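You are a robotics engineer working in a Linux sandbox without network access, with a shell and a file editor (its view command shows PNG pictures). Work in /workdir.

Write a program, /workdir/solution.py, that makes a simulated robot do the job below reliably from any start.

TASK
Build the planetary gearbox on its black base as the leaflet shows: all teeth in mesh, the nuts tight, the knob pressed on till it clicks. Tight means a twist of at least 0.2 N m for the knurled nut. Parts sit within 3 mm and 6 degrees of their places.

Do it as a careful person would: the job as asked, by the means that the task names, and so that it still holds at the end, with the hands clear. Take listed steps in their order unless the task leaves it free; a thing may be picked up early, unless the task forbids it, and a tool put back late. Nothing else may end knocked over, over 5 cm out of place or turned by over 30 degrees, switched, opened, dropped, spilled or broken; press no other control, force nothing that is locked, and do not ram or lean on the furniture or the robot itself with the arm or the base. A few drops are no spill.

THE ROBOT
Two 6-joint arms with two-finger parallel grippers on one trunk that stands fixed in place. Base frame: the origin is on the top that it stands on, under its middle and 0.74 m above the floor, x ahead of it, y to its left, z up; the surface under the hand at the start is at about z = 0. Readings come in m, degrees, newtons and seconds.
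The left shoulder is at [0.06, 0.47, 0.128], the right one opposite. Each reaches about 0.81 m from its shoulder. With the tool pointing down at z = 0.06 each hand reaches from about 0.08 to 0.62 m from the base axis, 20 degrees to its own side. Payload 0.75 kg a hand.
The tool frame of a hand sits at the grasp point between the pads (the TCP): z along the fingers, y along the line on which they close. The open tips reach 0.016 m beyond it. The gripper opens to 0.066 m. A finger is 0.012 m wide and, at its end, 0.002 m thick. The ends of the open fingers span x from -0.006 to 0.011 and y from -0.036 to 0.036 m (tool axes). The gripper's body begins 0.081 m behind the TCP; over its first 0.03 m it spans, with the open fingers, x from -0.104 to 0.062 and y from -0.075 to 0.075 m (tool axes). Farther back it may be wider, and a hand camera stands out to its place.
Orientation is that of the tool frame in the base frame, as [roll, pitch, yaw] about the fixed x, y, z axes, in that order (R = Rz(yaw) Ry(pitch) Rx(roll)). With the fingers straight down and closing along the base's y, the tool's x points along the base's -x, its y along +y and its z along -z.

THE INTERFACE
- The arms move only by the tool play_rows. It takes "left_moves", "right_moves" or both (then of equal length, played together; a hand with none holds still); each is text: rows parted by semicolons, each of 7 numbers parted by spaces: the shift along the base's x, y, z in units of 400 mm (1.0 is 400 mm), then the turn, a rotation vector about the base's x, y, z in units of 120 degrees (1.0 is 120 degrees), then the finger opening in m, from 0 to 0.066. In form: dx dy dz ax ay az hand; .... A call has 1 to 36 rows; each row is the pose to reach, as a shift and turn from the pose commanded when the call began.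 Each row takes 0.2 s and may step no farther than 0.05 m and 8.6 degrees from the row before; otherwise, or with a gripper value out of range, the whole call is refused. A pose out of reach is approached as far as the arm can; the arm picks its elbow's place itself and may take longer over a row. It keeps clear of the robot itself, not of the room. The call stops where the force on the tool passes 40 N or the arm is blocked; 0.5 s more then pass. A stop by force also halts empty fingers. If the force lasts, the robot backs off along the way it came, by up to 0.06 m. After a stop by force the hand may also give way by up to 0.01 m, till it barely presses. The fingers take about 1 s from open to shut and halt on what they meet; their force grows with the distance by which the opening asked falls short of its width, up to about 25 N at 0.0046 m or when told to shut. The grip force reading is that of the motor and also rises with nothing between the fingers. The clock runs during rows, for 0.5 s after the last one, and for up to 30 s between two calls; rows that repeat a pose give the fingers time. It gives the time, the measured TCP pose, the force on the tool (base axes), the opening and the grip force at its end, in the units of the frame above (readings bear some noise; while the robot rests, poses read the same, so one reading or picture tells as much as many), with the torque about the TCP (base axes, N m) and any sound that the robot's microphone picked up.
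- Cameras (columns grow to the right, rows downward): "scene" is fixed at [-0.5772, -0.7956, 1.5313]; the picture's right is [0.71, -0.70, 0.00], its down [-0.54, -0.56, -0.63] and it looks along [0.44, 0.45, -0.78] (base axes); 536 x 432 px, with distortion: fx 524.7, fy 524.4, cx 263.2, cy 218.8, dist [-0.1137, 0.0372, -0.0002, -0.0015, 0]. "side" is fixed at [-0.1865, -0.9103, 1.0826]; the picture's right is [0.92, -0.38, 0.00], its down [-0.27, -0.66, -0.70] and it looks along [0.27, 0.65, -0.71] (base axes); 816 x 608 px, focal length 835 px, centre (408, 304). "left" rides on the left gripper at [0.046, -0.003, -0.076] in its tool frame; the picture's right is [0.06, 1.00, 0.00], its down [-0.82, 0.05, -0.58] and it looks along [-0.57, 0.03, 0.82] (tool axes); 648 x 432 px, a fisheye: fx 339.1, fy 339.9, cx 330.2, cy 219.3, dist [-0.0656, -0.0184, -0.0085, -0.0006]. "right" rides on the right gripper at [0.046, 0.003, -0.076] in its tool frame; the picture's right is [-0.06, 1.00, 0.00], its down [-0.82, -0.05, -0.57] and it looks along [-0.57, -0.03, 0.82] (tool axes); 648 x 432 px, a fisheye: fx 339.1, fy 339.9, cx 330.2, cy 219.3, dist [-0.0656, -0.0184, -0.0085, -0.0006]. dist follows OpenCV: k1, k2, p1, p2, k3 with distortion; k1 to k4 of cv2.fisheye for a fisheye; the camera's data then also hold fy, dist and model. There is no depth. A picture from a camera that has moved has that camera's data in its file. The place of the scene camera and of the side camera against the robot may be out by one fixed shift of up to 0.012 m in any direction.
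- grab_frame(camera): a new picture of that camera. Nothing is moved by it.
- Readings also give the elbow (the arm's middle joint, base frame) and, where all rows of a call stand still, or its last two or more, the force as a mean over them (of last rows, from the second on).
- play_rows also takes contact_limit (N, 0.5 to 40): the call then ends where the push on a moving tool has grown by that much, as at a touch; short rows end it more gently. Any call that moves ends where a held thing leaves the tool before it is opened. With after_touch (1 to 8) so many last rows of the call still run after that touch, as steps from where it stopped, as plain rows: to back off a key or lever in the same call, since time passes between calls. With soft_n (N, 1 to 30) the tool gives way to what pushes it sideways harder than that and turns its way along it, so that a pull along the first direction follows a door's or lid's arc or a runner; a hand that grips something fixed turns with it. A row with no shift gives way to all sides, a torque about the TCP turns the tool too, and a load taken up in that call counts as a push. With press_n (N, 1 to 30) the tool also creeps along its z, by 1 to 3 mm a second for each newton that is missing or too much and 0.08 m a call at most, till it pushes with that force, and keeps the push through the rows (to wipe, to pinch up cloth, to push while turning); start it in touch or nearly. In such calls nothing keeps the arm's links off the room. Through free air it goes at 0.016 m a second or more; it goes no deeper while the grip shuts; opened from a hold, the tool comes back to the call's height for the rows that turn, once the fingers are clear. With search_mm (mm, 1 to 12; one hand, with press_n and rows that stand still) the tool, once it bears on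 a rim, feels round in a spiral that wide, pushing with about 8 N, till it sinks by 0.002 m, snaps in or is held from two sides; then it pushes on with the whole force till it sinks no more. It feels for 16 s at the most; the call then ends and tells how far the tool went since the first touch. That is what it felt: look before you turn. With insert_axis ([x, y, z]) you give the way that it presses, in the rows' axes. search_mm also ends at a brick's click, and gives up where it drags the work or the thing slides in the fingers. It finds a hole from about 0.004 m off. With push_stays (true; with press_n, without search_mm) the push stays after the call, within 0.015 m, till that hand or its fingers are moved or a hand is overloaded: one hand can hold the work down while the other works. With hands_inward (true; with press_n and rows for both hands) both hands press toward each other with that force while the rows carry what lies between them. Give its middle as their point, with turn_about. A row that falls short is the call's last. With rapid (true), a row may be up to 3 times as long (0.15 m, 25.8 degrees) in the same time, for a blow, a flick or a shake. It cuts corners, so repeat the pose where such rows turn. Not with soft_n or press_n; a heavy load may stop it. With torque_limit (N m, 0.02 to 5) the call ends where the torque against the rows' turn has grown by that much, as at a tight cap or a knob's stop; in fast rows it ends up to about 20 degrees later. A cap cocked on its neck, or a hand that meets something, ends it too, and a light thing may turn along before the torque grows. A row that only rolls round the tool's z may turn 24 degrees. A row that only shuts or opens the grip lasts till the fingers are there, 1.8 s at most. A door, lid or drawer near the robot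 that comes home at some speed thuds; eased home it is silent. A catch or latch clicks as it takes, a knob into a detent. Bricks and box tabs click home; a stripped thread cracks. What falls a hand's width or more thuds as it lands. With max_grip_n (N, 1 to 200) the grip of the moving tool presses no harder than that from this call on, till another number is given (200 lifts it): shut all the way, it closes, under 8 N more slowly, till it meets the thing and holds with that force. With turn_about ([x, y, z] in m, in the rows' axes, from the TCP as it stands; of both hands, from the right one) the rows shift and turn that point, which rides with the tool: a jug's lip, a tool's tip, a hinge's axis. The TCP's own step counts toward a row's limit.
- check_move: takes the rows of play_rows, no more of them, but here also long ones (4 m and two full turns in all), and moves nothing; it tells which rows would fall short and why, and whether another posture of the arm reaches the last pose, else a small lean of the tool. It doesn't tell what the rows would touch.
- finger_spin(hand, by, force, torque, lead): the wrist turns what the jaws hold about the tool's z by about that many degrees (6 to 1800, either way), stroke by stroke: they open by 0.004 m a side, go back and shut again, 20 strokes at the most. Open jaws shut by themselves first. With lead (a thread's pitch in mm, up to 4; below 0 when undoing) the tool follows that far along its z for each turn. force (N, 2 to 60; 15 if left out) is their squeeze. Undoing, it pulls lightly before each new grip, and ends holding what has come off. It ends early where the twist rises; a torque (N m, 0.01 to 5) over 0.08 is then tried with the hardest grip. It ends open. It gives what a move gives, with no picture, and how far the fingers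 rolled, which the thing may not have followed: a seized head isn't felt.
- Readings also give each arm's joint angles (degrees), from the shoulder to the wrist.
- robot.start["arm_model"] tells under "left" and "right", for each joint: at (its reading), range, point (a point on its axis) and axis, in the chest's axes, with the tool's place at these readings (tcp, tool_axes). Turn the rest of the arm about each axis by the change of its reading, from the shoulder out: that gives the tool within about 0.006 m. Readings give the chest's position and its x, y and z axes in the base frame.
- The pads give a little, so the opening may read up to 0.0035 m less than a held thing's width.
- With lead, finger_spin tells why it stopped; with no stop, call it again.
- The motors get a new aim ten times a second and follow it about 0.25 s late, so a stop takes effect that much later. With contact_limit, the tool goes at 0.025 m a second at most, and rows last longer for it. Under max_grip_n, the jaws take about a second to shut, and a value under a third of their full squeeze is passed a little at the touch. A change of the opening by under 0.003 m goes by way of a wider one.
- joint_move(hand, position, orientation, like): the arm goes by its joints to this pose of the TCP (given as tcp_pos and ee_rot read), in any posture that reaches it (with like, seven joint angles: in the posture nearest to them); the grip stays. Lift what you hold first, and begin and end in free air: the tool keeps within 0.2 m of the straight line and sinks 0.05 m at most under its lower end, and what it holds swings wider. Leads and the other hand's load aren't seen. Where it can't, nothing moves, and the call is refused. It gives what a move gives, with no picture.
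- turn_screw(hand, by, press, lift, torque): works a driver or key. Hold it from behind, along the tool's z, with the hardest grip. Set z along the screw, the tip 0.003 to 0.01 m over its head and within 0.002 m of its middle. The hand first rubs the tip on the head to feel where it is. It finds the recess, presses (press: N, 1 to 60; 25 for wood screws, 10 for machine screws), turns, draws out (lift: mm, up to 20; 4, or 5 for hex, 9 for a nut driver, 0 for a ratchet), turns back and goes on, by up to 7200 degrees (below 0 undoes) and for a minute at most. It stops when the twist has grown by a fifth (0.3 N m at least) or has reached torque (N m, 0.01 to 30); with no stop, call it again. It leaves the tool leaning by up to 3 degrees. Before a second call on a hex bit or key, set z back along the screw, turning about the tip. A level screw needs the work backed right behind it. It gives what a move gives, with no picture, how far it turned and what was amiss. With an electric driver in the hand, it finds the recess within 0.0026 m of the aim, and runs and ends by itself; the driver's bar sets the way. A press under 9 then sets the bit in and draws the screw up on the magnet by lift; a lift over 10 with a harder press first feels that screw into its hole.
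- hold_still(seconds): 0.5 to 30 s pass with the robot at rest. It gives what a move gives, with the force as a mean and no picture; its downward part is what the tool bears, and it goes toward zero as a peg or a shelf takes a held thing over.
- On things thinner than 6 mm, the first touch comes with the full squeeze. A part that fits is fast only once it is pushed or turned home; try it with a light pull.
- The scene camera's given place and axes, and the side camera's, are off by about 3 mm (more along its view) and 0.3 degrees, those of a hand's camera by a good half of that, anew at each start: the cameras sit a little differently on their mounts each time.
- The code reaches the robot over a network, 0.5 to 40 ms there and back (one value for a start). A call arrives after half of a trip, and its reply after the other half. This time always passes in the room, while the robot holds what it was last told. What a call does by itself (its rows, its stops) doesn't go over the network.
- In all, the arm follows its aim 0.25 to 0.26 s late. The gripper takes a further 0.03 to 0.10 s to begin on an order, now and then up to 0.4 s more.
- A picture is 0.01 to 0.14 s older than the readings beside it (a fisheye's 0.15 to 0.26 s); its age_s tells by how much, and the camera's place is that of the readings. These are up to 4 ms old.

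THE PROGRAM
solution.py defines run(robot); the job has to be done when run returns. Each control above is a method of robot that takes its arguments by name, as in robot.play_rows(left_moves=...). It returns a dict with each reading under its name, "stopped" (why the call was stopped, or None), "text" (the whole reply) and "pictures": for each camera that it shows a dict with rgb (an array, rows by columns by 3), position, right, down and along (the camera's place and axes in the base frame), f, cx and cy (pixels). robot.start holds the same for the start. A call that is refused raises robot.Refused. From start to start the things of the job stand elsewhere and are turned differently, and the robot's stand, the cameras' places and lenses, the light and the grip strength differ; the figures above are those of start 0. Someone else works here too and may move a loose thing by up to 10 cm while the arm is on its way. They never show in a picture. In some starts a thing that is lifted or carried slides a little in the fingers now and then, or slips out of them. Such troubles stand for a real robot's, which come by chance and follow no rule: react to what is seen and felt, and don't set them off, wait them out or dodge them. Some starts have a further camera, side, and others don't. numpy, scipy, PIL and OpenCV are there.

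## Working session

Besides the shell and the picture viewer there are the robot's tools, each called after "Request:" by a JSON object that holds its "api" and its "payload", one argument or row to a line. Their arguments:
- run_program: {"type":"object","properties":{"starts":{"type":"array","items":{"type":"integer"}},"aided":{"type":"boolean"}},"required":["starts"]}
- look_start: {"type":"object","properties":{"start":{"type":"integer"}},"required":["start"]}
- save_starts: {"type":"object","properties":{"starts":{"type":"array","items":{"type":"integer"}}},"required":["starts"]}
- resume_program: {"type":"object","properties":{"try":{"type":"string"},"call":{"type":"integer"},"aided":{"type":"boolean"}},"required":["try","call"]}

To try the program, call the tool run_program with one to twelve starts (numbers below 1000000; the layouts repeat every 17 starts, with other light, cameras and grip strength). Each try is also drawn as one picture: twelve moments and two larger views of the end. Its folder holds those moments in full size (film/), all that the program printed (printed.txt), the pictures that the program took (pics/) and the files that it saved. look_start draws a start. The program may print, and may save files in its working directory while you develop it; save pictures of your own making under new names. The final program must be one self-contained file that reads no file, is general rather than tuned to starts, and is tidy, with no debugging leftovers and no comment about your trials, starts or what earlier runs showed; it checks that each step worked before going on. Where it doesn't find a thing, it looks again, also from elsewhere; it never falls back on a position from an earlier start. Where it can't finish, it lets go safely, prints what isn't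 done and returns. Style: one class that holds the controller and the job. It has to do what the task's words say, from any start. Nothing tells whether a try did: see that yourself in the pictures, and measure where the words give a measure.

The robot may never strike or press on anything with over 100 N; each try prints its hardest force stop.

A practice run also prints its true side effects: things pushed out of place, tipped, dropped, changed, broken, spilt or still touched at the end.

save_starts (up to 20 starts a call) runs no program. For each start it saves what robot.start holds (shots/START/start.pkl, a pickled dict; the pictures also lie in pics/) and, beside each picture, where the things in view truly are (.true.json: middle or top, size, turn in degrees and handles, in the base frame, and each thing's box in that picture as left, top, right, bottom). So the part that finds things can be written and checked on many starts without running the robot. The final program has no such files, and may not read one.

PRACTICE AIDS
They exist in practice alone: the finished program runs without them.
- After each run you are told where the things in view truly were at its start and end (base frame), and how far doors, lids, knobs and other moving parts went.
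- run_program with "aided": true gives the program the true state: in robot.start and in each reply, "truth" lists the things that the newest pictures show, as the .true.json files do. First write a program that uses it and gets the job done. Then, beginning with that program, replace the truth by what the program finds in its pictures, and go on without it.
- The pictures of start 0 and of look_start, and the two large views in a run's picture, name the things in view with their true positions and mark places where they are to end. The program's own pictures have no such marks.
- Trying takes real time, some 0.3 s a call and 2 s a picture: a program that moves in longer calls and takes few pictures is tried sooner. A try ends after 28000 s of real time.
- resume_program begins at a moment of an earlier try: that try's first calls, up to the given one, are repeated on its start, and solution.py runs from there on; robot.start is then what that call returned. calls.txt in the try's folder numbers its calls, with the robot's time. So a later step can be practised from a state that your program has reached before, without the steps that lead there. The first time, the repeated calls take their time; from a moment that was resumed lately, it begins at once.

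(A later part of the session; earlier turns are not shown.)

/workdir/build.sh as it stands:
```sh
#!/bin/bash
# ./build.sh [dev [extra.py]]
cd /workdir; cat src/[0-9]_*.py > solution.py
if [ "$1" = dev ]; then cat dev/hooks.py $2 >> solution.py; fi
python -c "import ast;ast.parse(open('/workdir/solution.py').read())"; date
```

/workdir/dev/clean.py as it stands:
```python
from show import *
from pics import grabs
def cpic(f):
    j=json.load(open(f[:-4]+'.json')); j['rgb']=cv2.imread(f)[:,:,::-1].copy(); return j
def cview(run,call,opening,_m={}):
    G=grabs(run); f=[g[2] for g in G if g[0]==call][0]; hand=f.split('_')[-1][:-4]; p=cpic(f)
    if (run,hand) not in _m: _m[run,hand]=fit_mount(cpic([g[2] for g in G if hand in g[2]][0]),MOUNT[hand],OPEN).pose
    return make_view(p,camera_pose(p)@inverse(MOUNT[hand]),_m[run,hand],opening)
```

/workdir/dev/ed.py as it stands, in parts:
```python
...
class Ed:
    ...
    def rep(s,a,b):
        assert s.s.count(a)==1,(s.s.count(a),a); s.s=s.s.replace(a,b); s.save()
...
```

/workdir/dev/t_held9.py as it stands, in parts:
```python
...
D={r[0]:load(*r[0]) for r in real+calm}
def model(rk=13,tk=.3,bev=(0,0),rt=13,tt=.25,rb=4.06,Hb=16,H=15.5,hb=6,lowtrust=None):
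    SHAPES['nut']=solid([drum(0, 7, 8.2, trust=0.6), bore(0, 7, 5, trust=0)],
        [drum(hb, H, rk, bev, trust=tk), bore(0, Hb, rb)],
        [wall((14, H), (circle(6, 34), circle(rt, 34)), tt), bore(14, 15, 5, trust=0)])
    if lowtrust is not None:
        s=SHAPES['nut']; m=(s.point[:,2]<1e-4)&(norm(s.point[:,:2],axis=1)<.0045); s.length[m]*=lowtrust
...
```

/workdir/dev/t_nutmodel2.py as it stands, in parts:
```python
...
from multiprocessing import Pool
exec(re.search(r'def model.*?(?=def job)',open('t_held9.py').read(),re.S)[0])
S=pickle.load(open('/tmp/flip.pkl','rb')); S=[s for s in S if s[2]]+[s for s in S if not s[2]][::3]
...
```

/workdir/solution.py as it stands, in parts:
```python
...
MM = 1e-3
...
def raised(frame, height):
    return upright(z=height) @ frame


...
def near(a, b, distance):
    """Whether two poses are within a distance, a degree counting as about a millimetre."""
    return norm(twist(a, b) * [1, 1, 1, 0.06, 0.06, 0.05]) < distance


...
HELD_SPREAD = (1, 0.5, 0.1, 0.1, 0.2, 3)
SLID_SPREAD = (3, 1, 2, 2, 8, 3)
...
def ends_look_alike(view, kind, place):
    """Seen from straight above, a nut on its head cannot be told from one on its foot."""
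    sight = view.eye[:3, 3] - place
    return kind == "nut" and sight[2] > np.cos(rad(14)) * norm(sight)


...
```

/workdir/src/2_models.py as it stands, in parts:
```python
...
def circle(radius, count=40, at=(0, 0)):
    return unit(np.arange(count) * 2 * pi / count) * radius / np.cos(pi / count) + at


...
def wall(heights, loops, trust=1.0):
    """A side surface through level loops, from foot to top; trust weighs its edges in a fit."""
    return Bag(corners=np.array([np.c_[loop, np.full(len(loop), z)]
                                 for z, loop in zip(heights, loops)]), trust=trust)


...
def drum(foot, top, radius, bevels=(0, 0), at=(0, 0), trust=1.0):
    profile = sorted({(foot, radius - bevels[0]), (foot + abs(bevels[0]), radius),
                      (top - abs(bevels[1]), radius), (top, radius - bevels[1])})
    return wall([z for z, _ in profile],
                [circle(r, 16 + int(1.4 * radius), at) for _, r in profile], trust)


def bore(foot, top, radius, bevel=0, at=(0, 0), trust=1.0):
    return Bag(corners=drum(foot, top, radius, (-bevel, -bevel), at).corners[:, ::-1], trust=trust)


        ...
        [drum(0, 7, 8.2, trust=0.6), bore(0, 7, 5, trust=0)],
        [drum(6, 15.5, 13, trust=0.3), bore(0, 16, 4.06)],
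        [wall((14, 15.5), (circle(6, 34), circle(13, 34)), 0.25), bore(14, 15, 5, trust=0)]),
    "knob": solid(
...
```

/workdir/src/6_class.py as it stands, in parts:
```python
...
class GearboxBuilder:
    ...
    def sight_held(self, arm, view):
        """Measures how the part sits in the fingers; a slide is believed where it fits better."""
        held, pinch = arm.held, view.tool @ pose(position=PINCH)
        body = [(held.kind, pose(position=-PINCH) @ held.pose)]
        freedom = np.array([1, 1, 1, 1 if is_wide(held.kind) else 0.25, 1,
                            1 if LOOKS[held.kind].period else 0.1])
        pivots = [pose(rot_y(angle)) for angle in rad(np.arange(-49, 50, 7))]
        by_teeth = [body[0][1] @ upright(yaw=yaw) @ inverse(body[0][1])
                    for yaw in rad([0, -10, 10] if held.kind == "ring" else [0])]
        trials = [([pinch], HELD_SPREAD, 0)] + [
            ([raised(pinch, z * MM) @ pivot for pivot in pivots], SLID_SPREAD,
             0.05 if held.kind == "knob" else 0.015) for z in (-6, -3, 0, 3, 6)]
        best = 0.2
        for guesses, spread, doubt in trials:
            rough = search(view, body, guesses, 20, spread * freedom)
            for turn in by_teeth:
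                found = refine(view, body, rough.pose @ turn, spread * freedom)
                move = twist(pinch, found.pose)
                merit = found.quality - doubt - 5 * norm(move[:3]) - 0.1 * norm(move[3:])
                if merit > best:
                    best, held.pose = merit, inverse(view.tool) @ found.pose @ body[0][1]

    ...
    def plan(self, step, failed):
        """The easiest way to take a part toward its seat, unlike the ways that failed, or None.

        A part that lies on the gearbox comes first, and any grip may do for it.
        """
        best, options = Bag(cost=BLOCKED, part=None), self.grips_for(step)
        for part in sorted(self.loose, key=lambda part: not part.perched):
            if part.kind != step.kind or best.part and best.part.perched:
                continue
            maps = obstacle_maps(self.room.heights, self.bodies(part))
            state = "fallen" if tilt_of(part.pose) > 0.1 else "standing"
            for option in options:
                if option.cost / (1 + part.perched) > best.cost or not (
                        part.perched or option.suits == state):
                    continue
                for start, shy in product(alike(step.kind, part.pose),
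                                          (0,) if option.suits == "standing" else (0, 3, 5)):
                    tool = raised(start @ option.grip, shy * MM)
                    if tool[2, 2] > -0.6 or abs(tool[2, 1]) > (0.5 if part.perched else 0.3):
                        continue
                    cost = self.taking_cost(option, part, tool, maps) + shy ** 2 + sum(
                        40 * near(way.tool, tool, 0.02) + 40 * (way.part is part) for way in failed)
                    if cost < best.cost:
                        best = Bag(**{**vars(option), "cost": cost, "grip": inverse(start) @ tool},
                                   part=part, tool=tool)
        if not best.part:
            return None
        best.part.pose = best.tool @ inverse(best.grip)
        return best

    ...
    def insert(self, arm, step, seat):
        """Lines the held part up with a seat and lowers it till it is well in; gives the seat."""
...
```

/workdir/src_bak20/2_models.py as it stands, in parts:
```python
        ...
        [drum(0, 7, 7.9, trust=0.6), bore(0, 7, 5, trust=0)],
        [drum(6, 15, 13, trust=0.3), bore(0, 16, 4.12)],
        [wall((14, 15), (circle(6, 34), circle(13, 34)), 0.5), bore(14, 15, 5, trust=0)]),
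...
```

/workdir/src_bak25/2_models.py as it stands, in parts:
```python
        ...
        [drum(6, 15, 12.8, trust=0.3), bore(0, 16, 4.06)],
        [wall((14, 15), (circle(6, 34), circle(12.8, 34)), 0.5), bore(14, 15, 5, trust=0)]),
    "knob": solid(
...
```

```bash
cd /workdir/dev && python - <<'E'
s=open('t_held9.py').read()
s=s.replace("hb=6,lowtrust=None):","hb=6,lowtrust=None,t2=0):").replace("bore(14, 15, 5, trust=0)])","bore(14, 15, 5, trust=0)],[wall((13, H-bev[1]), (circle(6, 34), circle(rk, 34)), t2), bore(14, 15, 5, trust=0)])")
open('t_held9.py','w').write(s)
E
V="[dict(rk=12.9,H=14.9,rt=12.9),dict(rk=13,H=15,rt=13),dict(rk=12.9,bev=(0,.6),rt=12.3,t2=.25),dict(rk=13,bev=(0,.7),rt=12.3,H=16,t2=.25,tt=.2),dict(rk=13,bev=(0,.7),rt=12.3,H=16)]"; time python t_held9.py "$V"; python t_nutmodel2.py "$V"
```

```text
8 86
{'rk': 12.9, 'H': 14.9, 'rt': 12.9} 
  real gains [0.11 0.12 0.15 0.15 0.26 0.27 0.3  0.33] err 2.9925307130697973
   0 14 24 q 0.52 gain [0.05 0.1  0.14] piv [ 2.02  6.89 10.9 ] dz [-2.68 -0.13  2.53]
   14 27 34 q 0.51 gain [0.01 0.06 0.09] piv [0.63 1.31 2.34] dz [-0.8  -0.11  1.26]
   27 90 28 q 0.56 gain [0.01 0.04 0.06] piv [0.6  1.33 2.07] dz [-0.85  0.02  1.07]
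{'rk': 13, 'H': 15, 'rt': 13} 
  real gains [0.07 0.1  0.13 0.14 0.26 0.26 0.29 0.32] err 3.461517963786317
   0 14 24 q 0.52 gain [0.03 0.1  0.12] piv [2.34 6.82 9.98] dz [-3.2  -0.77  1.61]
   14 27 34 q 0.48 gain [0.02 0.05 0.11] piv [0.64 1.71 2.71] dz [-1.43 -0.69  0.79]
   27 90 28 q 0.57 gain [0.01 0.04 0.06] piv [0.44 1.02 2.02] dz [-1.15 -0.38  0.74]
{'rk': 12.9, 'bev': (0, 0.6), 'rt': 12.3, 't2': 0.25} 
  real gains [0.11 0.13 0.13 0.23 0.23 0.28 0.29 0.35] err 3.079889876790099
   0 14 24 q 0.5 gain [0.02 0.07 0.18] piv [ 1.93  7.05 10.9 ] dz [-1.35  0.3   2.9 ]
   14 27 34 q 0.5 gain [0.01 0.04 0.17] piv [0.53 1.45 3.08] dz [-0.98 -0.24  1.18]
   27 90 28 q 0.54 gain [0.01 0.04 0.07] piv [0.56 1.46 2.26] dz [-0.83  0.01  1.06]
{'rk': 13, 'bev': (0, 0.7), 'rt': 12.3, 'H': 16, 't2': 0.25, 'tt': 0.2} 
  real gains [0.04 0.13 0.19 0.19 0.26 0.29 0.31 0.37] err 3.323190794509257
   0 14 24 q 0.5 gain [0.03 0.1  0.14] piv [ 1.82  6.85 11.38] dz [-3.02 -0.32  2.23]
   14 27 34 q 0.47 gain [0.03 0.06 0.13] piv [1.62 2.9  3.48] dz [-1.56 -0.23  1.34]
   27 90 28 q 0.56 gain [0.02 0.07 0.11] piv [0.83 1.61 2.25] dz [-1.1  -0.51  0.72]
{'rk': 13, 'bev': (0, 0.7), 'rt': 12.3, 'H': 16} 
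  real gains [0.06 0.18 0.18 0.2  0.24 0.26 0.29 0.29] err 3.904242031733814
   0 14 24 q 0.52 gain [0.02 0.13 0.16] piv [1.17 3.38 6.34] dz [-0.35  0.82  3.55]
   14 27 34 q 0.49 gain [0.02 0.06 0.13] piv [1.36 2.57 3.24] dz [-1.12 -0.15  1.21]
   27 90 28 q 0.59 gain [0.03 0.09 0.17] piv [0.89 1.78 2.39] dz [-1.14 -0.57  0.76]
141 122
{'rk': 12.9, 'H': 14.9, 'rt': 12.9}
  inv 0 far 0 0 7 own [0.33 0.35 0.38] vs flip [-0.08 -0.04  0.  ] vs side [0.14 0.14 0.18]
  inv 0 far 0 14 52 own [0.25 0.48 0.63] vs flip [-0.01  0.14  0.29] vs side [0.02 0.19 0.35]
  inv 0 far 1 14 28 own [0.29 0.44 0.55] vs flip [-0.01  0.12  0.24] vs side [-0.03  0.12  0.21]
  inv 1 far 0 0 8 own [0.42 0.46 0.54] vs flip [0.07 0.07 0.11] vs side [0.22 0.22 0.31]
  inv 1 far 0 14 27 own [0.45 0.53 0.6 ] vs flip [0.04 0.14 0.2 ] vs side [0.19 0.27 0.35]
  inv 1 far 1 14 19 own [0.58 0.61 0.64] vs flip [0.05 0.12 0.15] vs side [0.16 0.18 0.26]
  seated 115 q [0.35 0.36 0.41 0.56] dz [-2.72 -2.02 -1.51 -0.49  0.45  0.86  1.06] empty [0.1  0.18 0.28]
{'rk': 13, 'H': 15, 'rt': 13}
  inv 0 far 0 0 7 own [0.29 0.3  0.34] vs flip [-0.1  -0.09 -0.03] vs side [0.1  0.11 0.16]
  inv 0 far 0 14 52 own [0.31 0.52 0.66] vs flip [0.   0.2  0.32] vs side [0.08 0.22 0.37]
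  inv 0 far 1 14 28 own [0.28 0.44 0.55] vs flip [-0.02  0.11  0.23] vs side [-0.05  0.12  0.24]
  inv 1 far 0 0 8 own [0.41 0.45 0.51] vs flip [0.07 0.08 0.12] vs side [0.21 0.22 0.28]
  inv 1 far 0 14 27 own [0.48 0.55 0.62] vs flip [0.12 0.18 0.24] vs side [0.23 0.3  0.4 ]
  inv 1 far 1 14 19 own [0.58 0.61 0.64] vs flip [0.07 0.13 0.18] vs side [0.17 0.19 0.27]
  seated 115 q [0.34 0.37 0.43 0.55] dz [-2.95 -2.17 -1.71 -0.84  0.1   0.49  0.66] empty [0.1  0.18 0.28]
{'rk': 12.9, 'bev': (0, 0.6), 'rt': 12.3, 't2': 0.25}
  inv 0 far 0 0 7 own [0.38 0.39 0.41] vs flip [-0.01  0.    0.05] vs side [0.21 0.21 0.22]
  inv 0 far 0 14 52 own [0.32 0.43 0.58] vs flip [0.   0.11 0.23] vs side [0.05 0.18 0.28]
  inv 0 far 1 14 28 own [0.32 0.45 0.52] vs flip [0.06 0.11 0.21] vs side [-0.01  0.1   0.21]
  inv 1 far 0 0 8 own [0.39 0.45 0.53] vs flip [0.04 0.07 0.15] vs side [0.16 0.21 0.28]
  inv 1 far 0 14 27 own [0.44 0.53 0.59] vs flip [0.11 0.17 0.25] vs side [0.16 0.25 0.33]
  inv 1 far 1 14 19 own [0.58 0.62 0.64] vs flip [0.09 0.13 0.16] vs side [0.19 0.2  0.26]
  seated 115 q [0.35 0.38 0.42 0.52] dz [-2.49 -1.98 -1.4  -0.34  0.66  1.08  1.64] empty [0.09 0.18 0.28]
{'rk': 13, 'bev': (0, 0.7), 'rt': 12.3, 'H': 16, 't2': 0.25, 'tt': 0.2}
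  inv 0 far 0 0 7 own [0.3  0.32 0.37] vs flip [-0.06 -0.05 -0.02] vs side [0.11 0.12 0.17]
  inv 0 far 0 14 52 own [0.21 0.51 0.61] vs flip [0.02 0.18 0.27] vs side [-0.03  0.22  0.31]
  inv 0 far 1 14 28 own [0.31 0.44 0.52] vs flip [0.05 0.1  0.2 ] vs side [-0.01  0.11  0.2 ]
  inv 1 far 0 0 8 own [0.37 0.43 0.51] vs flip [0.03 0.09 0.14] vs side [0.2  0.22 0.25]
  inv 1 far 0 14 27 own [0.48 0.53 0.63] vs flip [0.18 0.21 0.28] vs side [0.2  0.27 0.4 ]
  inv 1 far 1 14 19 own [0.58 0.6  0.63] vs flip [0.12 0.12 0.19] vs side [0.18 0.2  0.25]
  seated 115 q [0.37 0.39 0.43 0.53] dz [-2.87 -2.27 -1.71 -0.97  0.03  0.62  0.81] empty [0.1  0.17 0.26]
{'rk': 13, 'bev': (0, 0.7), 'rt': 12.3, 'H': 16}
  inv 0 far 0 0 7 own [0.35 0.36 0.4 ] vs flip [-0.01  0.01  0.03] vs side [0.11 0.12 0.2 ]
  inv 0 far 0 14 52 own [0.14 0.48 0.58] vs flip [-0.09  0.17  0.23] vs side [-0.1   0.16  0.24]
  inv 0 far 1 14 28 own [0.23 0.39 0.47] vs flip [-0.07  0.06  0.14] vs side [-0.15  0.03  0.16]
  inv 1 far 0 0 8 own [0.42 0.46 0.52] vs flip [0.03 0.07 0.14] vs side [0.18 0.2  0.23]
  inv 1 far 0 14 27 own [0.51 0.54 0.64] vs flip [0.17 0.19 0.27] vs side [0.17 0.25 0.38]
  inv 1 far 1 14 19 own [0.58 0.6  0.64] vs flip [0.19 0.19 0.24] vs side [0.19 0.22 0.26]
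  seated 115 q [0.36 0.4  0.44 0.52] dz [-2.8  -2.2  -1.84 -0.84  0.28  1.22  1.7 ] empty [0.1  0.19 0.27]
real	0m56.719s
user	1m46.756s
sys	0m2.078s
```

```bash
cd /workdir && cat src/1_geometry.py
```

```text
"""Builds the two-stage planetary gearbox with two arms and their hand cameras.

Parts are found by colour and measured by fitting edge models to the pictures. The arms'
readings are corrected against the gearbox base, and each part is aimed at its seat from a
picture that shows both. Lengths are in metres, but the part drawings are in millimetres.
"""
from itertools import product
from types import SimpleNamespace as Bag

import cv2
import numpy as np
from numpy import degrees as deg, pi, radians as rad
from numpy.linalg import norm
from scipy.ndimage import median_filter
from scipy.optimize import least_squares
from scipy.spatial.transform import Rotation

MM = 1e-3


# ---------------------------------------------------------------- poses

def rot_y(angle):
    c, s = np.cos(angle), np.sin(angle)
    return np.array([[c, 0, s], [0, 1, 0], [-s, 0, c]])


def rot_z(angle):
    c, s = np.cos(angle), np.sin(angle)
    return np.array([[c, -s, 0], [s, c, 0], [0, 0, 1]])


def rot_exp(vector):
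    return cv2.Rodrigues(np.asarray(vector, float))[0]


def rot_log(matrix):
    return Rotation.from_matrix(matrix).as_rotvec()


def pose(rotation=np.eye(3), position=(0, 0, 0)):
    result = np.eye(4)
    result[:3, :3], result[:3, 3] = rotation, position
    return result


def upright(x=0.0, y=0.0, z=0.0, yaw=0.0):
    return pose(rot_z(yaw), (x, y, z))


def inverse(frame):
    return pose(frame[:3, :3].T, -frame[:3, :3].T @ frame[:3, 3])


def carry(frame, points):
    return np.asarray(points) @ frame[:3, :3].T + frame[:3, 3]


def raised(frame, height):
    return upright(z=height) @ frame


def yaw_of(frame):
    return np.arctan2(frame[1, 0] - frame[0, 1], frame[0, 0] + frame[1, 1])


def tilt_of(frame):
    return np.arccos(np.clip(frame[2, 2], -1, 1))


def twist(start, end):
    """Shift and rotation vector from one pose to another."""
    return np.r_[end[:3, 3] - start[:3, 3], rot_log(end[:3, :3] @ start[:3, :3].T)]


def part_way(start, end, share):
    move = share * twist(start, end)
    return pose(rot_exp(move[3:]) @ start[:3, :3], start[:3, 3] + move[:3])


def nearest(frames, frame):
    return min(frames, key=lambda other: norm((other - frame)[:3] * [0.01, 0.01, 0.01, 1]))


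def near(a, b, distance):
    """Whether two poses are within a distance, a degree counting as about a millimetre."""
    return norm(twist(a, b) * [1, 1, 1, 0.06, 0.06, 0.05]) < distance


def wrap(angle, period=2 * pi):
    return (angle + period / 2) % period - period / 2


def unit(angle):
    return np.stack([np.cos(angle), np.sin(angle)], -1)


def lean_for(held):
    """The hand's lean at which a part with this pose in the tool frame stands upright."""
    return np.arctan2(-held[0, 2], -held[2, 2])


def tool_pose(position, heading, lean=0.0):
    """Fingers down, the camera facing the heading, the tips leaning that way by lean."""
    return pose(rot_z(heading) @ rot_y(pi - lean), position)


# ---------------------------------------------------------------- the robot's build

SHOULDERS = {"left": np.array([0.06, 0.47, 0.128]), "right": np.array([0.06, -0.47, 0.128])}
PLATE_RADIUS = 0.108  # of the mounting plate under each shoulder
UPPER_ARM, FOREARM, WRIST = np.array([0.06, 0, 0.3]), 0.3, 0.1997
JOINT_LOW, JOINT_HIGH = rad([-170, -70, 24, -100, 14, -165]), rad([170, 66, 170, 100, 120, 165])
STICTION = rad([0.10, 0.95, 0.22, 0.12, 0.14, 0.12])  # how far each joint trails its aim
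SAG = 0.05  # how far the hand may sink for each metre that it reaches out
OPEN = 0.066
TIP = np.array([3.7, 0, 15.3]) * MM  # middle of the fingertips in the tool frame
NUT_TIP = np.array([2.4, 0, 15.3]) * MM  # a nut is turned nearer the axis that the hand rolls about
PINCH = TIP - [0, 0, 4 * MM]  # where a part pivots between the fingers
SIGHT = rot_y(rad(-26))  # its z is the hand camera's line of sight to that point
FINGER_EDGES = np.array([[(18.43, 24.2, -35), (8.58, 1.73, 15.29)],
                         [(-1.11, 0, 15.37), (-24.96, 6.62, -50)],
                         [(8.58, 0, 15.3), (-1.11, 0, 15.37)]]) * MM
FINGER_OUTLINE = np.array([(8.58, 0, 15.3), (8.58, 1.73, 15.29), (18.43, 24.2, -35),
                           (28.5, 25, -46.7), (29, 60, -47), (0, 60, -80), (-29.4, 7.8, -62),
                           (-1.11, 0, 15.37)]) * MM


def forward(shoulder, q):
    turn = rot_z(q[0]) @ rot_y(q[1])
    elbow = shoulder + turn @ UPPER_ARM
    turn = turn @ rot_y(q[2])
    wrist = elbow + FOREARM * turn[:, 2]
    turn = turn @ rot_z(q[3]) @ rot_y(q[4]) @ rot_z(q[5])
    return pose(turn, wrist + WRIST * turn[:, 2])


def backward(shoulder, tool):
    """Joint angles for a tool pose; a pose out of reach gives a stretched elbow."""
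    wrist = tool[:3, 3] - WRIST * tool[:3, 2] - shoulder
    upper, kink = norm(UPPER_ARM), np.arctan2(UPPER_ARM[0], UPPER_ARM[2])
    span = min(norm(wrist), upper + FOREARM - 1e-9)
    waist = np.arctan2(wrist[1], wrist[0])
    lift = np.arctan2(norm(wrist[:2]), wrist[2]) - kink
    lift -= np.arccos((upper ** 2 + span ** 2 - FOREARM ** 2) / (2 * upper * span))
    elbow = pi + kink - np.arccos((upper ** 2 + FOREARM ** 2 - span ** 2) / (2 * upper * FOREARM))
    m = (rot_z(waist) @ rot_y(lift + elbow)).T @ tool[:3, :3]
    return np.array([waist, lift, elbow, np.arctan2(m[1, 2], m[0, 2]), tilt_of(m),
                     np.arctan2(m[2, 1], -m[2, 0])])


def jacobian(shoulder, q):
    here = forward(shoulder, q)
    return np.array([twist(here, forward(shoulder, q + 1e-5 * e)) for e in np.eye(6)]).T / 1e-5


def joint_margin(q):
    return min((q - JOINT_LOW).min(), (JOINT_HIGH - q).min())


def both_fingers(points, opening):
    return [(points + [0, opening / 2, 0]) * [1, side, 1] for side in (1, -1)]


def block_points(x, y, z, spacing=7.5):
    """Points over the front face of a block with these bounds, and along its back edges."""
    x, y = (np.linspace(*span, 2 + int(np.ptp(span) / spacing)) for span in (x, y))
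    return np.array([*product(x, y, z[:1]), *product(x[[0, -1]], y[::2], z[1:])])


FINGER_POINTS = np.vstack([
    *np.linspace([(8.6, 0, 15.3), (8.6, 2, 15.3), (-1.1, 0, 15.3), (-1.1, 2, 15.3)],
                 [(18.5, 5, -35), (18.5, 24.5, -35), (-19.5, 5, -35), (-19.5, 24.5, -35)], 8),
    block_points((-27, 27), (6, 27), (-47, -65))]) * MM
PALM_POINTS = np.vstack([block_points((-32, 32), (-75, 75), (-81, -110)),
                         block_points((38, 62), (-18, 18), (-70, -105)),
                         block_points((-108, -40), (-24, 24), (-86, -135))]) * MM


def hand_points(opening):
    """Points on the outside of the hand, in the tool frame."""
    return np.vstack(both_fingers(FINGER_POINTS, opening) + [PALM_POINTS])
```

```bash
cd /workdir && sed -n 1,150p src/4_survey.py; sed -n 200,260p src/4_survey.py
```

```text
# ---------------------------------------------------------------- finding things on the table

CELL = 2.5 * MM
GRID = np.stack(np.meshgrid(np.arange(-0.3, 0.9, CELL), np.arange(-0.75, 0.75, CELL), [0.008]),
                -1)[:, :, 0].astype("f4")
GRID_X, GRID_Y = GRID[..., 0], GRID[..., 1]


def cells_of(points):
    return (points[..., :2] - GRID[0, 0, :2]) / CELL


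def disc_on_grid(centre, radius):
    return np.hypot(GRID_X - centre[0], GRID_Y - centre[1]) < radius


def from_above(view):
    """Log brightness and two colour axes on the grid, against the table's; NaN where unseen."""
    pixels = pixels_of(view, GRID).astype("f4")
    seen = (lookup(view.clear, pixels) > 5) & disc_on_grid(view.eye[:2, 3], 1.8 * view.eye[2, 3])
    colour = np.log(cv2.remap(view.image, pixels, None, cv2.INTER_LINEAR) + 12)
    outward = np.maximum(abs(GRID_X - 0.23) - 0.2, abs(GRID_Y) - 0.5)
    middle = seen & (outward <= max(0, np.percentile(outward[seen], 15)))
    colour -= np.median(colour[middle], axis=0)
    colour[~seen] = np.nan
    return (colour @ [[1 / 3, 1, 0], [1 / 3, -0.5, 0.866], [1 / 3, -0.5, -0.866]]).astype("f2")


def table_map(views):
    """The table from above: how the median of the views differs from the bare table."""
    layers = np.sort([from_above(view) for view in views], axis=0)
    count = np.isfinite(layers).sum(0)
    colour = np.nan_to_num(np.take_along_axis(layers, count[None] // 2, 0)[0].astype("f4"))
    light, a, b = np.moveaxis(colour, 2, 0)
    return Bag(seen=count[..., 0] > 0, light=light, hue=deg(np.arctan2(b, a)),
               vivid=np.hypot(a, b), warm=a + 0.577 * b)


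def peaks(mask, radius, least, hollow=0.0):
    """Places where the mask fills most of a disc or annulus, the fullest first."""
    steps = np.arange(-int(radius / CELL), int(radius / CELL) + 1) * CELL
    away = np.hypot(*np.meshgrid(steps, steps))
    kernel = ((away <= radius) & (away >= hollow)).astype("f4")
    fill = cv2.GaussianBlur(cv2.filter2D(mask.astype("f4"), -1, kernel / kernel.sum()), (0, 0), 2)
    top = (fill > least) & (fill >= cv2.dilate(fill, np.ones(kernel.shape, "u1")))
    places = []
    for place in GRID[top][np.argsort(-fill[top])][:200, :2]:
        if all(norm(place - other) > radius for other in places):
            places.append(place)
    return places


def find_base(view):
    """The base in a view whose pose may still be some degrees out."""
    top = table_map([view])
    dark = top.seen & (top.light < -0.55) & (top.vivid < 0.45)
    fits = [Bag(quality=0.0, support=0.0)]
    for place in peaks(dark, 0.075, 0.5)[:3]:
        if min(norm(place - shoulder[:2]) for shoulder in SHOULDERS.values()) < 0.17:
            continue
        guesses = [upright(*point_at(view, pixels_of(view, [*place, 0.008]), z + 0.02)[:2], z, yaw)
                   for yaw in rad(np.arange(0, 360, 6)) for z in (-0.015, 0, 0.015)]
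        found = search(view, alone("base"), guesses, 30, (30, 30, 30, 5, 5, 10), tries=6)
        fits += [refine(view, alone("base"), found.pose @ upright(yaw=k * pi / 2),
                        (30, 30, 30, 5, 5, 10)) for k in range(4)]
    return max(fits, key=lambda found: found.support)


def fit_arm_errors(sightings):
    """The base's pose, and for each arm its joints' zero errors and a shift, from sightings.

    A sighting is (hand, joint angles as read, the base's pose in the tool frame).
    """
    usual = np.r_[rad([0.3, 0.3, 0.3, 3, 3, 3]), [0.01] * 3]

    def unpack(x):
        return upright(x[0], x[1], 0, x[2]), dict(zip(SHOULDERS, x[3:].reshape(2, 9)))

    def misfit(x):
        base, errors = unpack(x)
        rows = [error / usual for error in errors.values()]
        for hand, q, seen in sightings:
            tool = forward(SHOULDERS[hand] + errors[hand][6:], q + errors[hand][:6])
            rows.append(twist(base, tool @ seen) / np.r_[[MM] * 3, rad([0.25] * 3)])
        return np.concatenate(rows)

    first = forward(SHOULDERS[sightings[0][0]], sightings[0][1]) @ sightings[0][2]
    guess = np.r_[first[:2, 3], yaw_of(first), np.zeros(18)]
    return unpack(least_squares(misfit, guess, loss="soft_l1", f_scale=2).x)


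def measure_room(top, base):
    """The table's open area and the heights of what stands round it, from a map of all of it."""
    bare = cv2.morphologyEx((top.seen & (top.warm < 0.08)).astype("u1"), cv2.MORPH_OPEN,
                            np.ones((7, 7)))
    _, labels, sizes, _ = cv2.connectedComponentsWithStats(bare)
    bare = labels == 1 + sizes[1:, cv2.CC_STAT_AREA].argmax()
    rows = bare.sum(1) * CELL > 0.1
    ys = GRID_Y[rows, 0]
    far, near = np.where(bare, GRID_X, -9)[rows].max(1), np.where(bare, GRID_X, 9)[rows].min(1)
    foot, wall = np.percentile(far, [20, 70])
    sides = ys[median_filter(far, 61) < (foot + wall) / 2 + CELL][[0, -1]]
    leaflet = (GRID_X > foot) & (GRID_Y > sides[0]) & (GRID_Y < sides[1])
    free = (GRID_X > np.percentile(near, 30)) & (GRID_X < wall - 0.04) & ~leaflet
    free &= (GRID_Y > ys[0] + 0.04) & (GRID_Y < ys[-1] - 0.04)
    free &= (abs(carry(inverse(base), GRID)[..., :2]).max(2) > 0.078) & ~disc_on_grid((0, 0), 0.056)
    heights = np.where(leaflet, np.minimum(1.8 * (GRID_X - foot), 0.27), -1).astype("f4")
    heights[disc_on_grid((0, 0), 0.05)] = 0.09
    heights[(GRID_X > wall) | ((GRID_X < 0.015) & (abs(GRID_Y) < 0.035))] = 2
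    for shoulder in SHOULDERS.values():
        free &= np.hypot(np.maximum(GRID_X - shoulder[0], 0), GRID_Y - shoulder[1]) > 0.112
        heights[disc_on_grid(shoulder, PLATE_RADIUS)] = 0.02
        heights[disc_on_grid(shoulder, 0.065)] = 0.2
    return Bag(free=free, heights=heights)


def colour_mask(top, kind):
    hue = LOOKS[kind].hue
    if hue:
        return (top.vivid > 0.3) & (top.hue > hue[0]) & (top.hue < hue[1])
    coloured = cv2.dilate((top.vivid > 0.4).astype("u1"), np.ones((3, 3))) > 0
    return ~coloured & (top.warm + 0.25 * np.maximum(top.light - 0.1, 0) > 0.07)


def under_top(kind, frame, points):
    """Which of the points lie under the top of a part."""
    shape, points = SHAPES[kind], carry(inverse(frame), points)
    return points[:, 2] < lookup(shape.high, points[:, :2] / shape.cell + shape.half)


def within(kind, frame, points):
    shape, local = SHAPES[kind], carry(inverse(frame), points)
    return (under_top(kind, frame, points)
            & (local[:, 2] > lookup(shape.low, local[:, :2] / shape.cell + shape.half)))


def core_of(kind, frame):
    """Points just inside a part, along its edges."""
    shape = SHAPES[kind]
    return carry(frame, shape.point - 1.5 * MM * (shape.normal + shape.other_normal))


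def overlap(a, b):
    """Whether two things, each with a kind and a pose, claim the same room."""
    small, large = sorted((a, b), key=lambda thing: SHAPES[thing.kind].radius)
    foot = foot_of(small.kind, small.pose)
    return (norm(foot - foot_of(large.kind, large.pose)) < 0.022 or tilt_of(large.pose) < 0.1
            and under_top(large.kind, large.pose, foot + np.c_[circle(8 * MM, 8), np.zeros(8)]).any())


def tumbles(kind):
    """Poses of a part, spread over all the ways in which it may lie with its middle at the origin."""
    period, middle = LOOKS[kind].period, upright(z=-SHAPES[kind].height / 2)
    step, steepest = {"ring": (8, 32), "cover": (8, 32), "planet": (15, 90)}.get(kind, (15, 180))
    return [pose(rot_z(way) @ rot_y(tilt) @ rot_z(-way)) @ turn @ middle
            for tilt in rad(np.arange(0, steepest + 1, step))
            for way in np.linspace(0, 2 * pi, 1 + int(np.sin(tilt) * 360 / step), endpoint=False)
            for turn in turns_of(kind, step if period > 30 else 10)]


def fit_freely(view, kind, frame, reach, others):
    """The best fit of a part that is near a pose and may rest on anything."""
    found = search(view, alone(kind), [raised(frame, z * MM) for z in (-6, -3, 0, 3)], reach,
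                   FREE_SPREAD, others)
    found.pose = set_back(view, kind, found.pose)
    return found


def fit_propped(view, kind, frame, reach, others):
    """The best fit of a part that is near a flat pose, but with one side up on something."""
    middle = raised(pose(position=middle_of(kind, frame)), 8 * MM)
    found = search(view, alone(kind), [middle @ each for each in tumbles(kind)], reach, FREE_SPREAD,
                   others, tries=10)
    return fit_freely(view, kind, found.pose, reach // 2, others)


def spot_perched(view, kind, base, ceiling, others):
    """The likeliest fits of a part that has fallen on the gearbox, whose parts are the others."""
    top, eye, radius = table_map([view]), view.eye[:3, 3], SHAPES[kind].radius
    mask = colour_mask(top, kind) & ((top.light > -0.6) | (top.vivid > 0.3))

    def coloured(points):
        shadow = eye + (points - eye) * (eye[2] - GRID[0, 0, 2]) / (eye[2] - points[:, 2:])
        return lookup(mask, cells_of(shadow)).mean() > (0.3 if radius < 0.025 else 0.1)

    steps = 1.5 * radius * np.arange(-6, 7)
    patch = np.array([*product(steps / 12, steps / 12, [0])])
    poses, fits = tumbles(kind), []
    for place in carry(base, [*product(steps, steps, np.arange(ceiling, 0.01, -0.025))]):
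        if norm(place[:2] - base[:2, 3]) < 0.11 and coloured(place + patch):
            reach = int(0.9 * radius * view.lens.focal[0] / norm(eye - place))
            fit = search(view, alone(kind), [pose(position=place) @ each for each in poses], reach,
                         FREE_SPREAD, others, tries=4)
            fits += [fit] * bool(coloured(core_of(kind, fit.pose)))
    return sorted(fits, key=lambda fit: -stray_merit(kind, fit, others))[:6]


def stray_merit(kind, fit, others):
    """How well a fit shows a part that is on the others, not in them; few edges count for little."""
    sunk, borne = (np.any([within(*other, core_of(kind, raised(fit.pose, z))) for other in others],
                          axis=0).mean() for z in (0.004, -0.012))
    return (borne > 0) * max(0, 1 - 3 * sunk) * fit.quality * fit.support / (fit.support + 30)


def set_back(view, kind, frame):
    """A freely fitted pose, corrected for the blur that makes a part look larger and so nearer."""
    ray = middle_of(kind, frame) - view.eye[:3, 3]
    return pose(position=0.9 * ray * norm(ray) / view.lens.focal[0] / SHAPES[kind].radius) @ frame
```

```bash
cd /workdir && python - <<'E'
import sys; sys.path.insert(0,'dev')
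from ed import Ed
e=Ed('src/2_models.py')
e.rep("[drum(6, 15.5, 13, trust=0.3)","[drum(6, 15, 13, trust=0.3)")
e.rep("[wall((14, 15.5), (circle","[wall((14, 15), (circle")
e=Ed('src/6_class.py')
e.rep('''        trials = [([pinch], HELD_SPREAD, 0)] + [
            ([raised(pinch, z * MM) @ pivot for pivot in pivots], SLID_SPREAD,
             0.05 if held.kind == "knob" else 0.015) for z in (-6, -3, 0, 3, 6)]
''','''        vague = 0.035 * (held.kind == "knob") + 0.115 * ends_look_alike(view, held.kind, pinch[:3, 3])
        trials = [([pinch], HELD_SPREAD, 0)] + [
            ([raised(pinch, z * MM) @ pivot for pivot in pivots], SLID_SPREAD, 0.015 + vague)
            for z in (-6, -3, 0, 3, 6)]
''')
e.rep('''                        40 * near(way.tool, tool, 0.02) + 40 * (way.part is part) for way in failed)
''','''                        40 * near(way.tool, tool, 0.02) + 40 * (way.part is part)
                        + 8 * (way.arm is option.arm and near(way.grip, option.grip, MM))
                        for way in failed)
''')
E
cat dev/ed.py; diff -r src src_bak33; ./build.sh; awk 'length>105' solution.py; tail -5 solution.py; cp -r src src_bak34
```

```text
import re
class Ed:
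    def __init__(s,p): s.p='/workdir/'+p; s.s=open(s.p).read()
    def rep(s,a,b):
        assert s.s.count(a)==1,(s.s.count(a),a); s.s=s.s.replace(a,b); s.save()
    def method(s,name,new):
        m=re.search(r'    def %s\(self.*?(?=\n    def |\n    # ----|\n\ndef )'%name,s.s,re.S); assert m,name
        s.s=s.s[:m.start()]+new.strip('\n')+'\n'+s.s[m.end():]; s.save()
    def func(s,name,new):
        m=re.search(r'^def %s\(.*?(?=\n\n\S|\n*\Z)'%name,s.s,re.S|re.M); assert m,name
        s.s=s.s[:m.start()]+new.strip('\n')+('\n' if s.s[m.end()-1]=='\n' else '')+s.s[m.end():]; s.save()
    def save(s): open(s.p,'w').write(s.s)
diff -r src/2_models.py src_bak33/2_models.py
140,141c140,141
<         [drum(6, 15, 13, trust=0.3), bore(0, 16, 4.06)],
<         [wall((14, 15), (circle(6, 34), circle(13, 34)), 0.25), bore(14, 15, 5, trust=0)]),
---
>         [drum(6, 15.5, 13, trust=0.3), bore(0, 16, 4.06)],
>         [wall((14, 15.5), (circle(6, 34), circle(13, 34)), 0.25), bore(14, 15, 5, trust=0)]),
diff -r src/6_class.py src_bak33/6_class.py
368d367
<         vague = 0.035 * (held.kind == "knob") + 0.115 * ends_look_alike(view, held.kind, pinch[:3, 3])
370,371c369,370
<             ([raised(pinch, z * MM) @ pivot for pivot in pivots], SLID_SPREAD, 0.015 + vague)
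<             for z in (-6, -3, 0, 3, 6)]
---
>             ([raised(pinch, z * MM) @ pivot for pivot in pivots], SLID_SPREAD,
>              0.05 if held.kind == "knob" else 0.015) for z in (-6, -3, 0, 3, 6)]
513,515c512
<                         40 * near(way.tool, tool, 0.02) + 40 * (way.part is part)
<                         + 8 * (way.arm is option.arm and near(way.grip, option.grip, MM))
<                         for way in failed)
---
>                         40 * near(way.tool, tool, 0.02) + 40 * (way.part is part) for way in failed)
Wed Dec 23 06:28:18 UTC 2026
        print(f"Not fitted: {', '.join(left)}." if left else "The gearbox is built.")


def run(robot):
    GearboxBuilder(robot).work()
```

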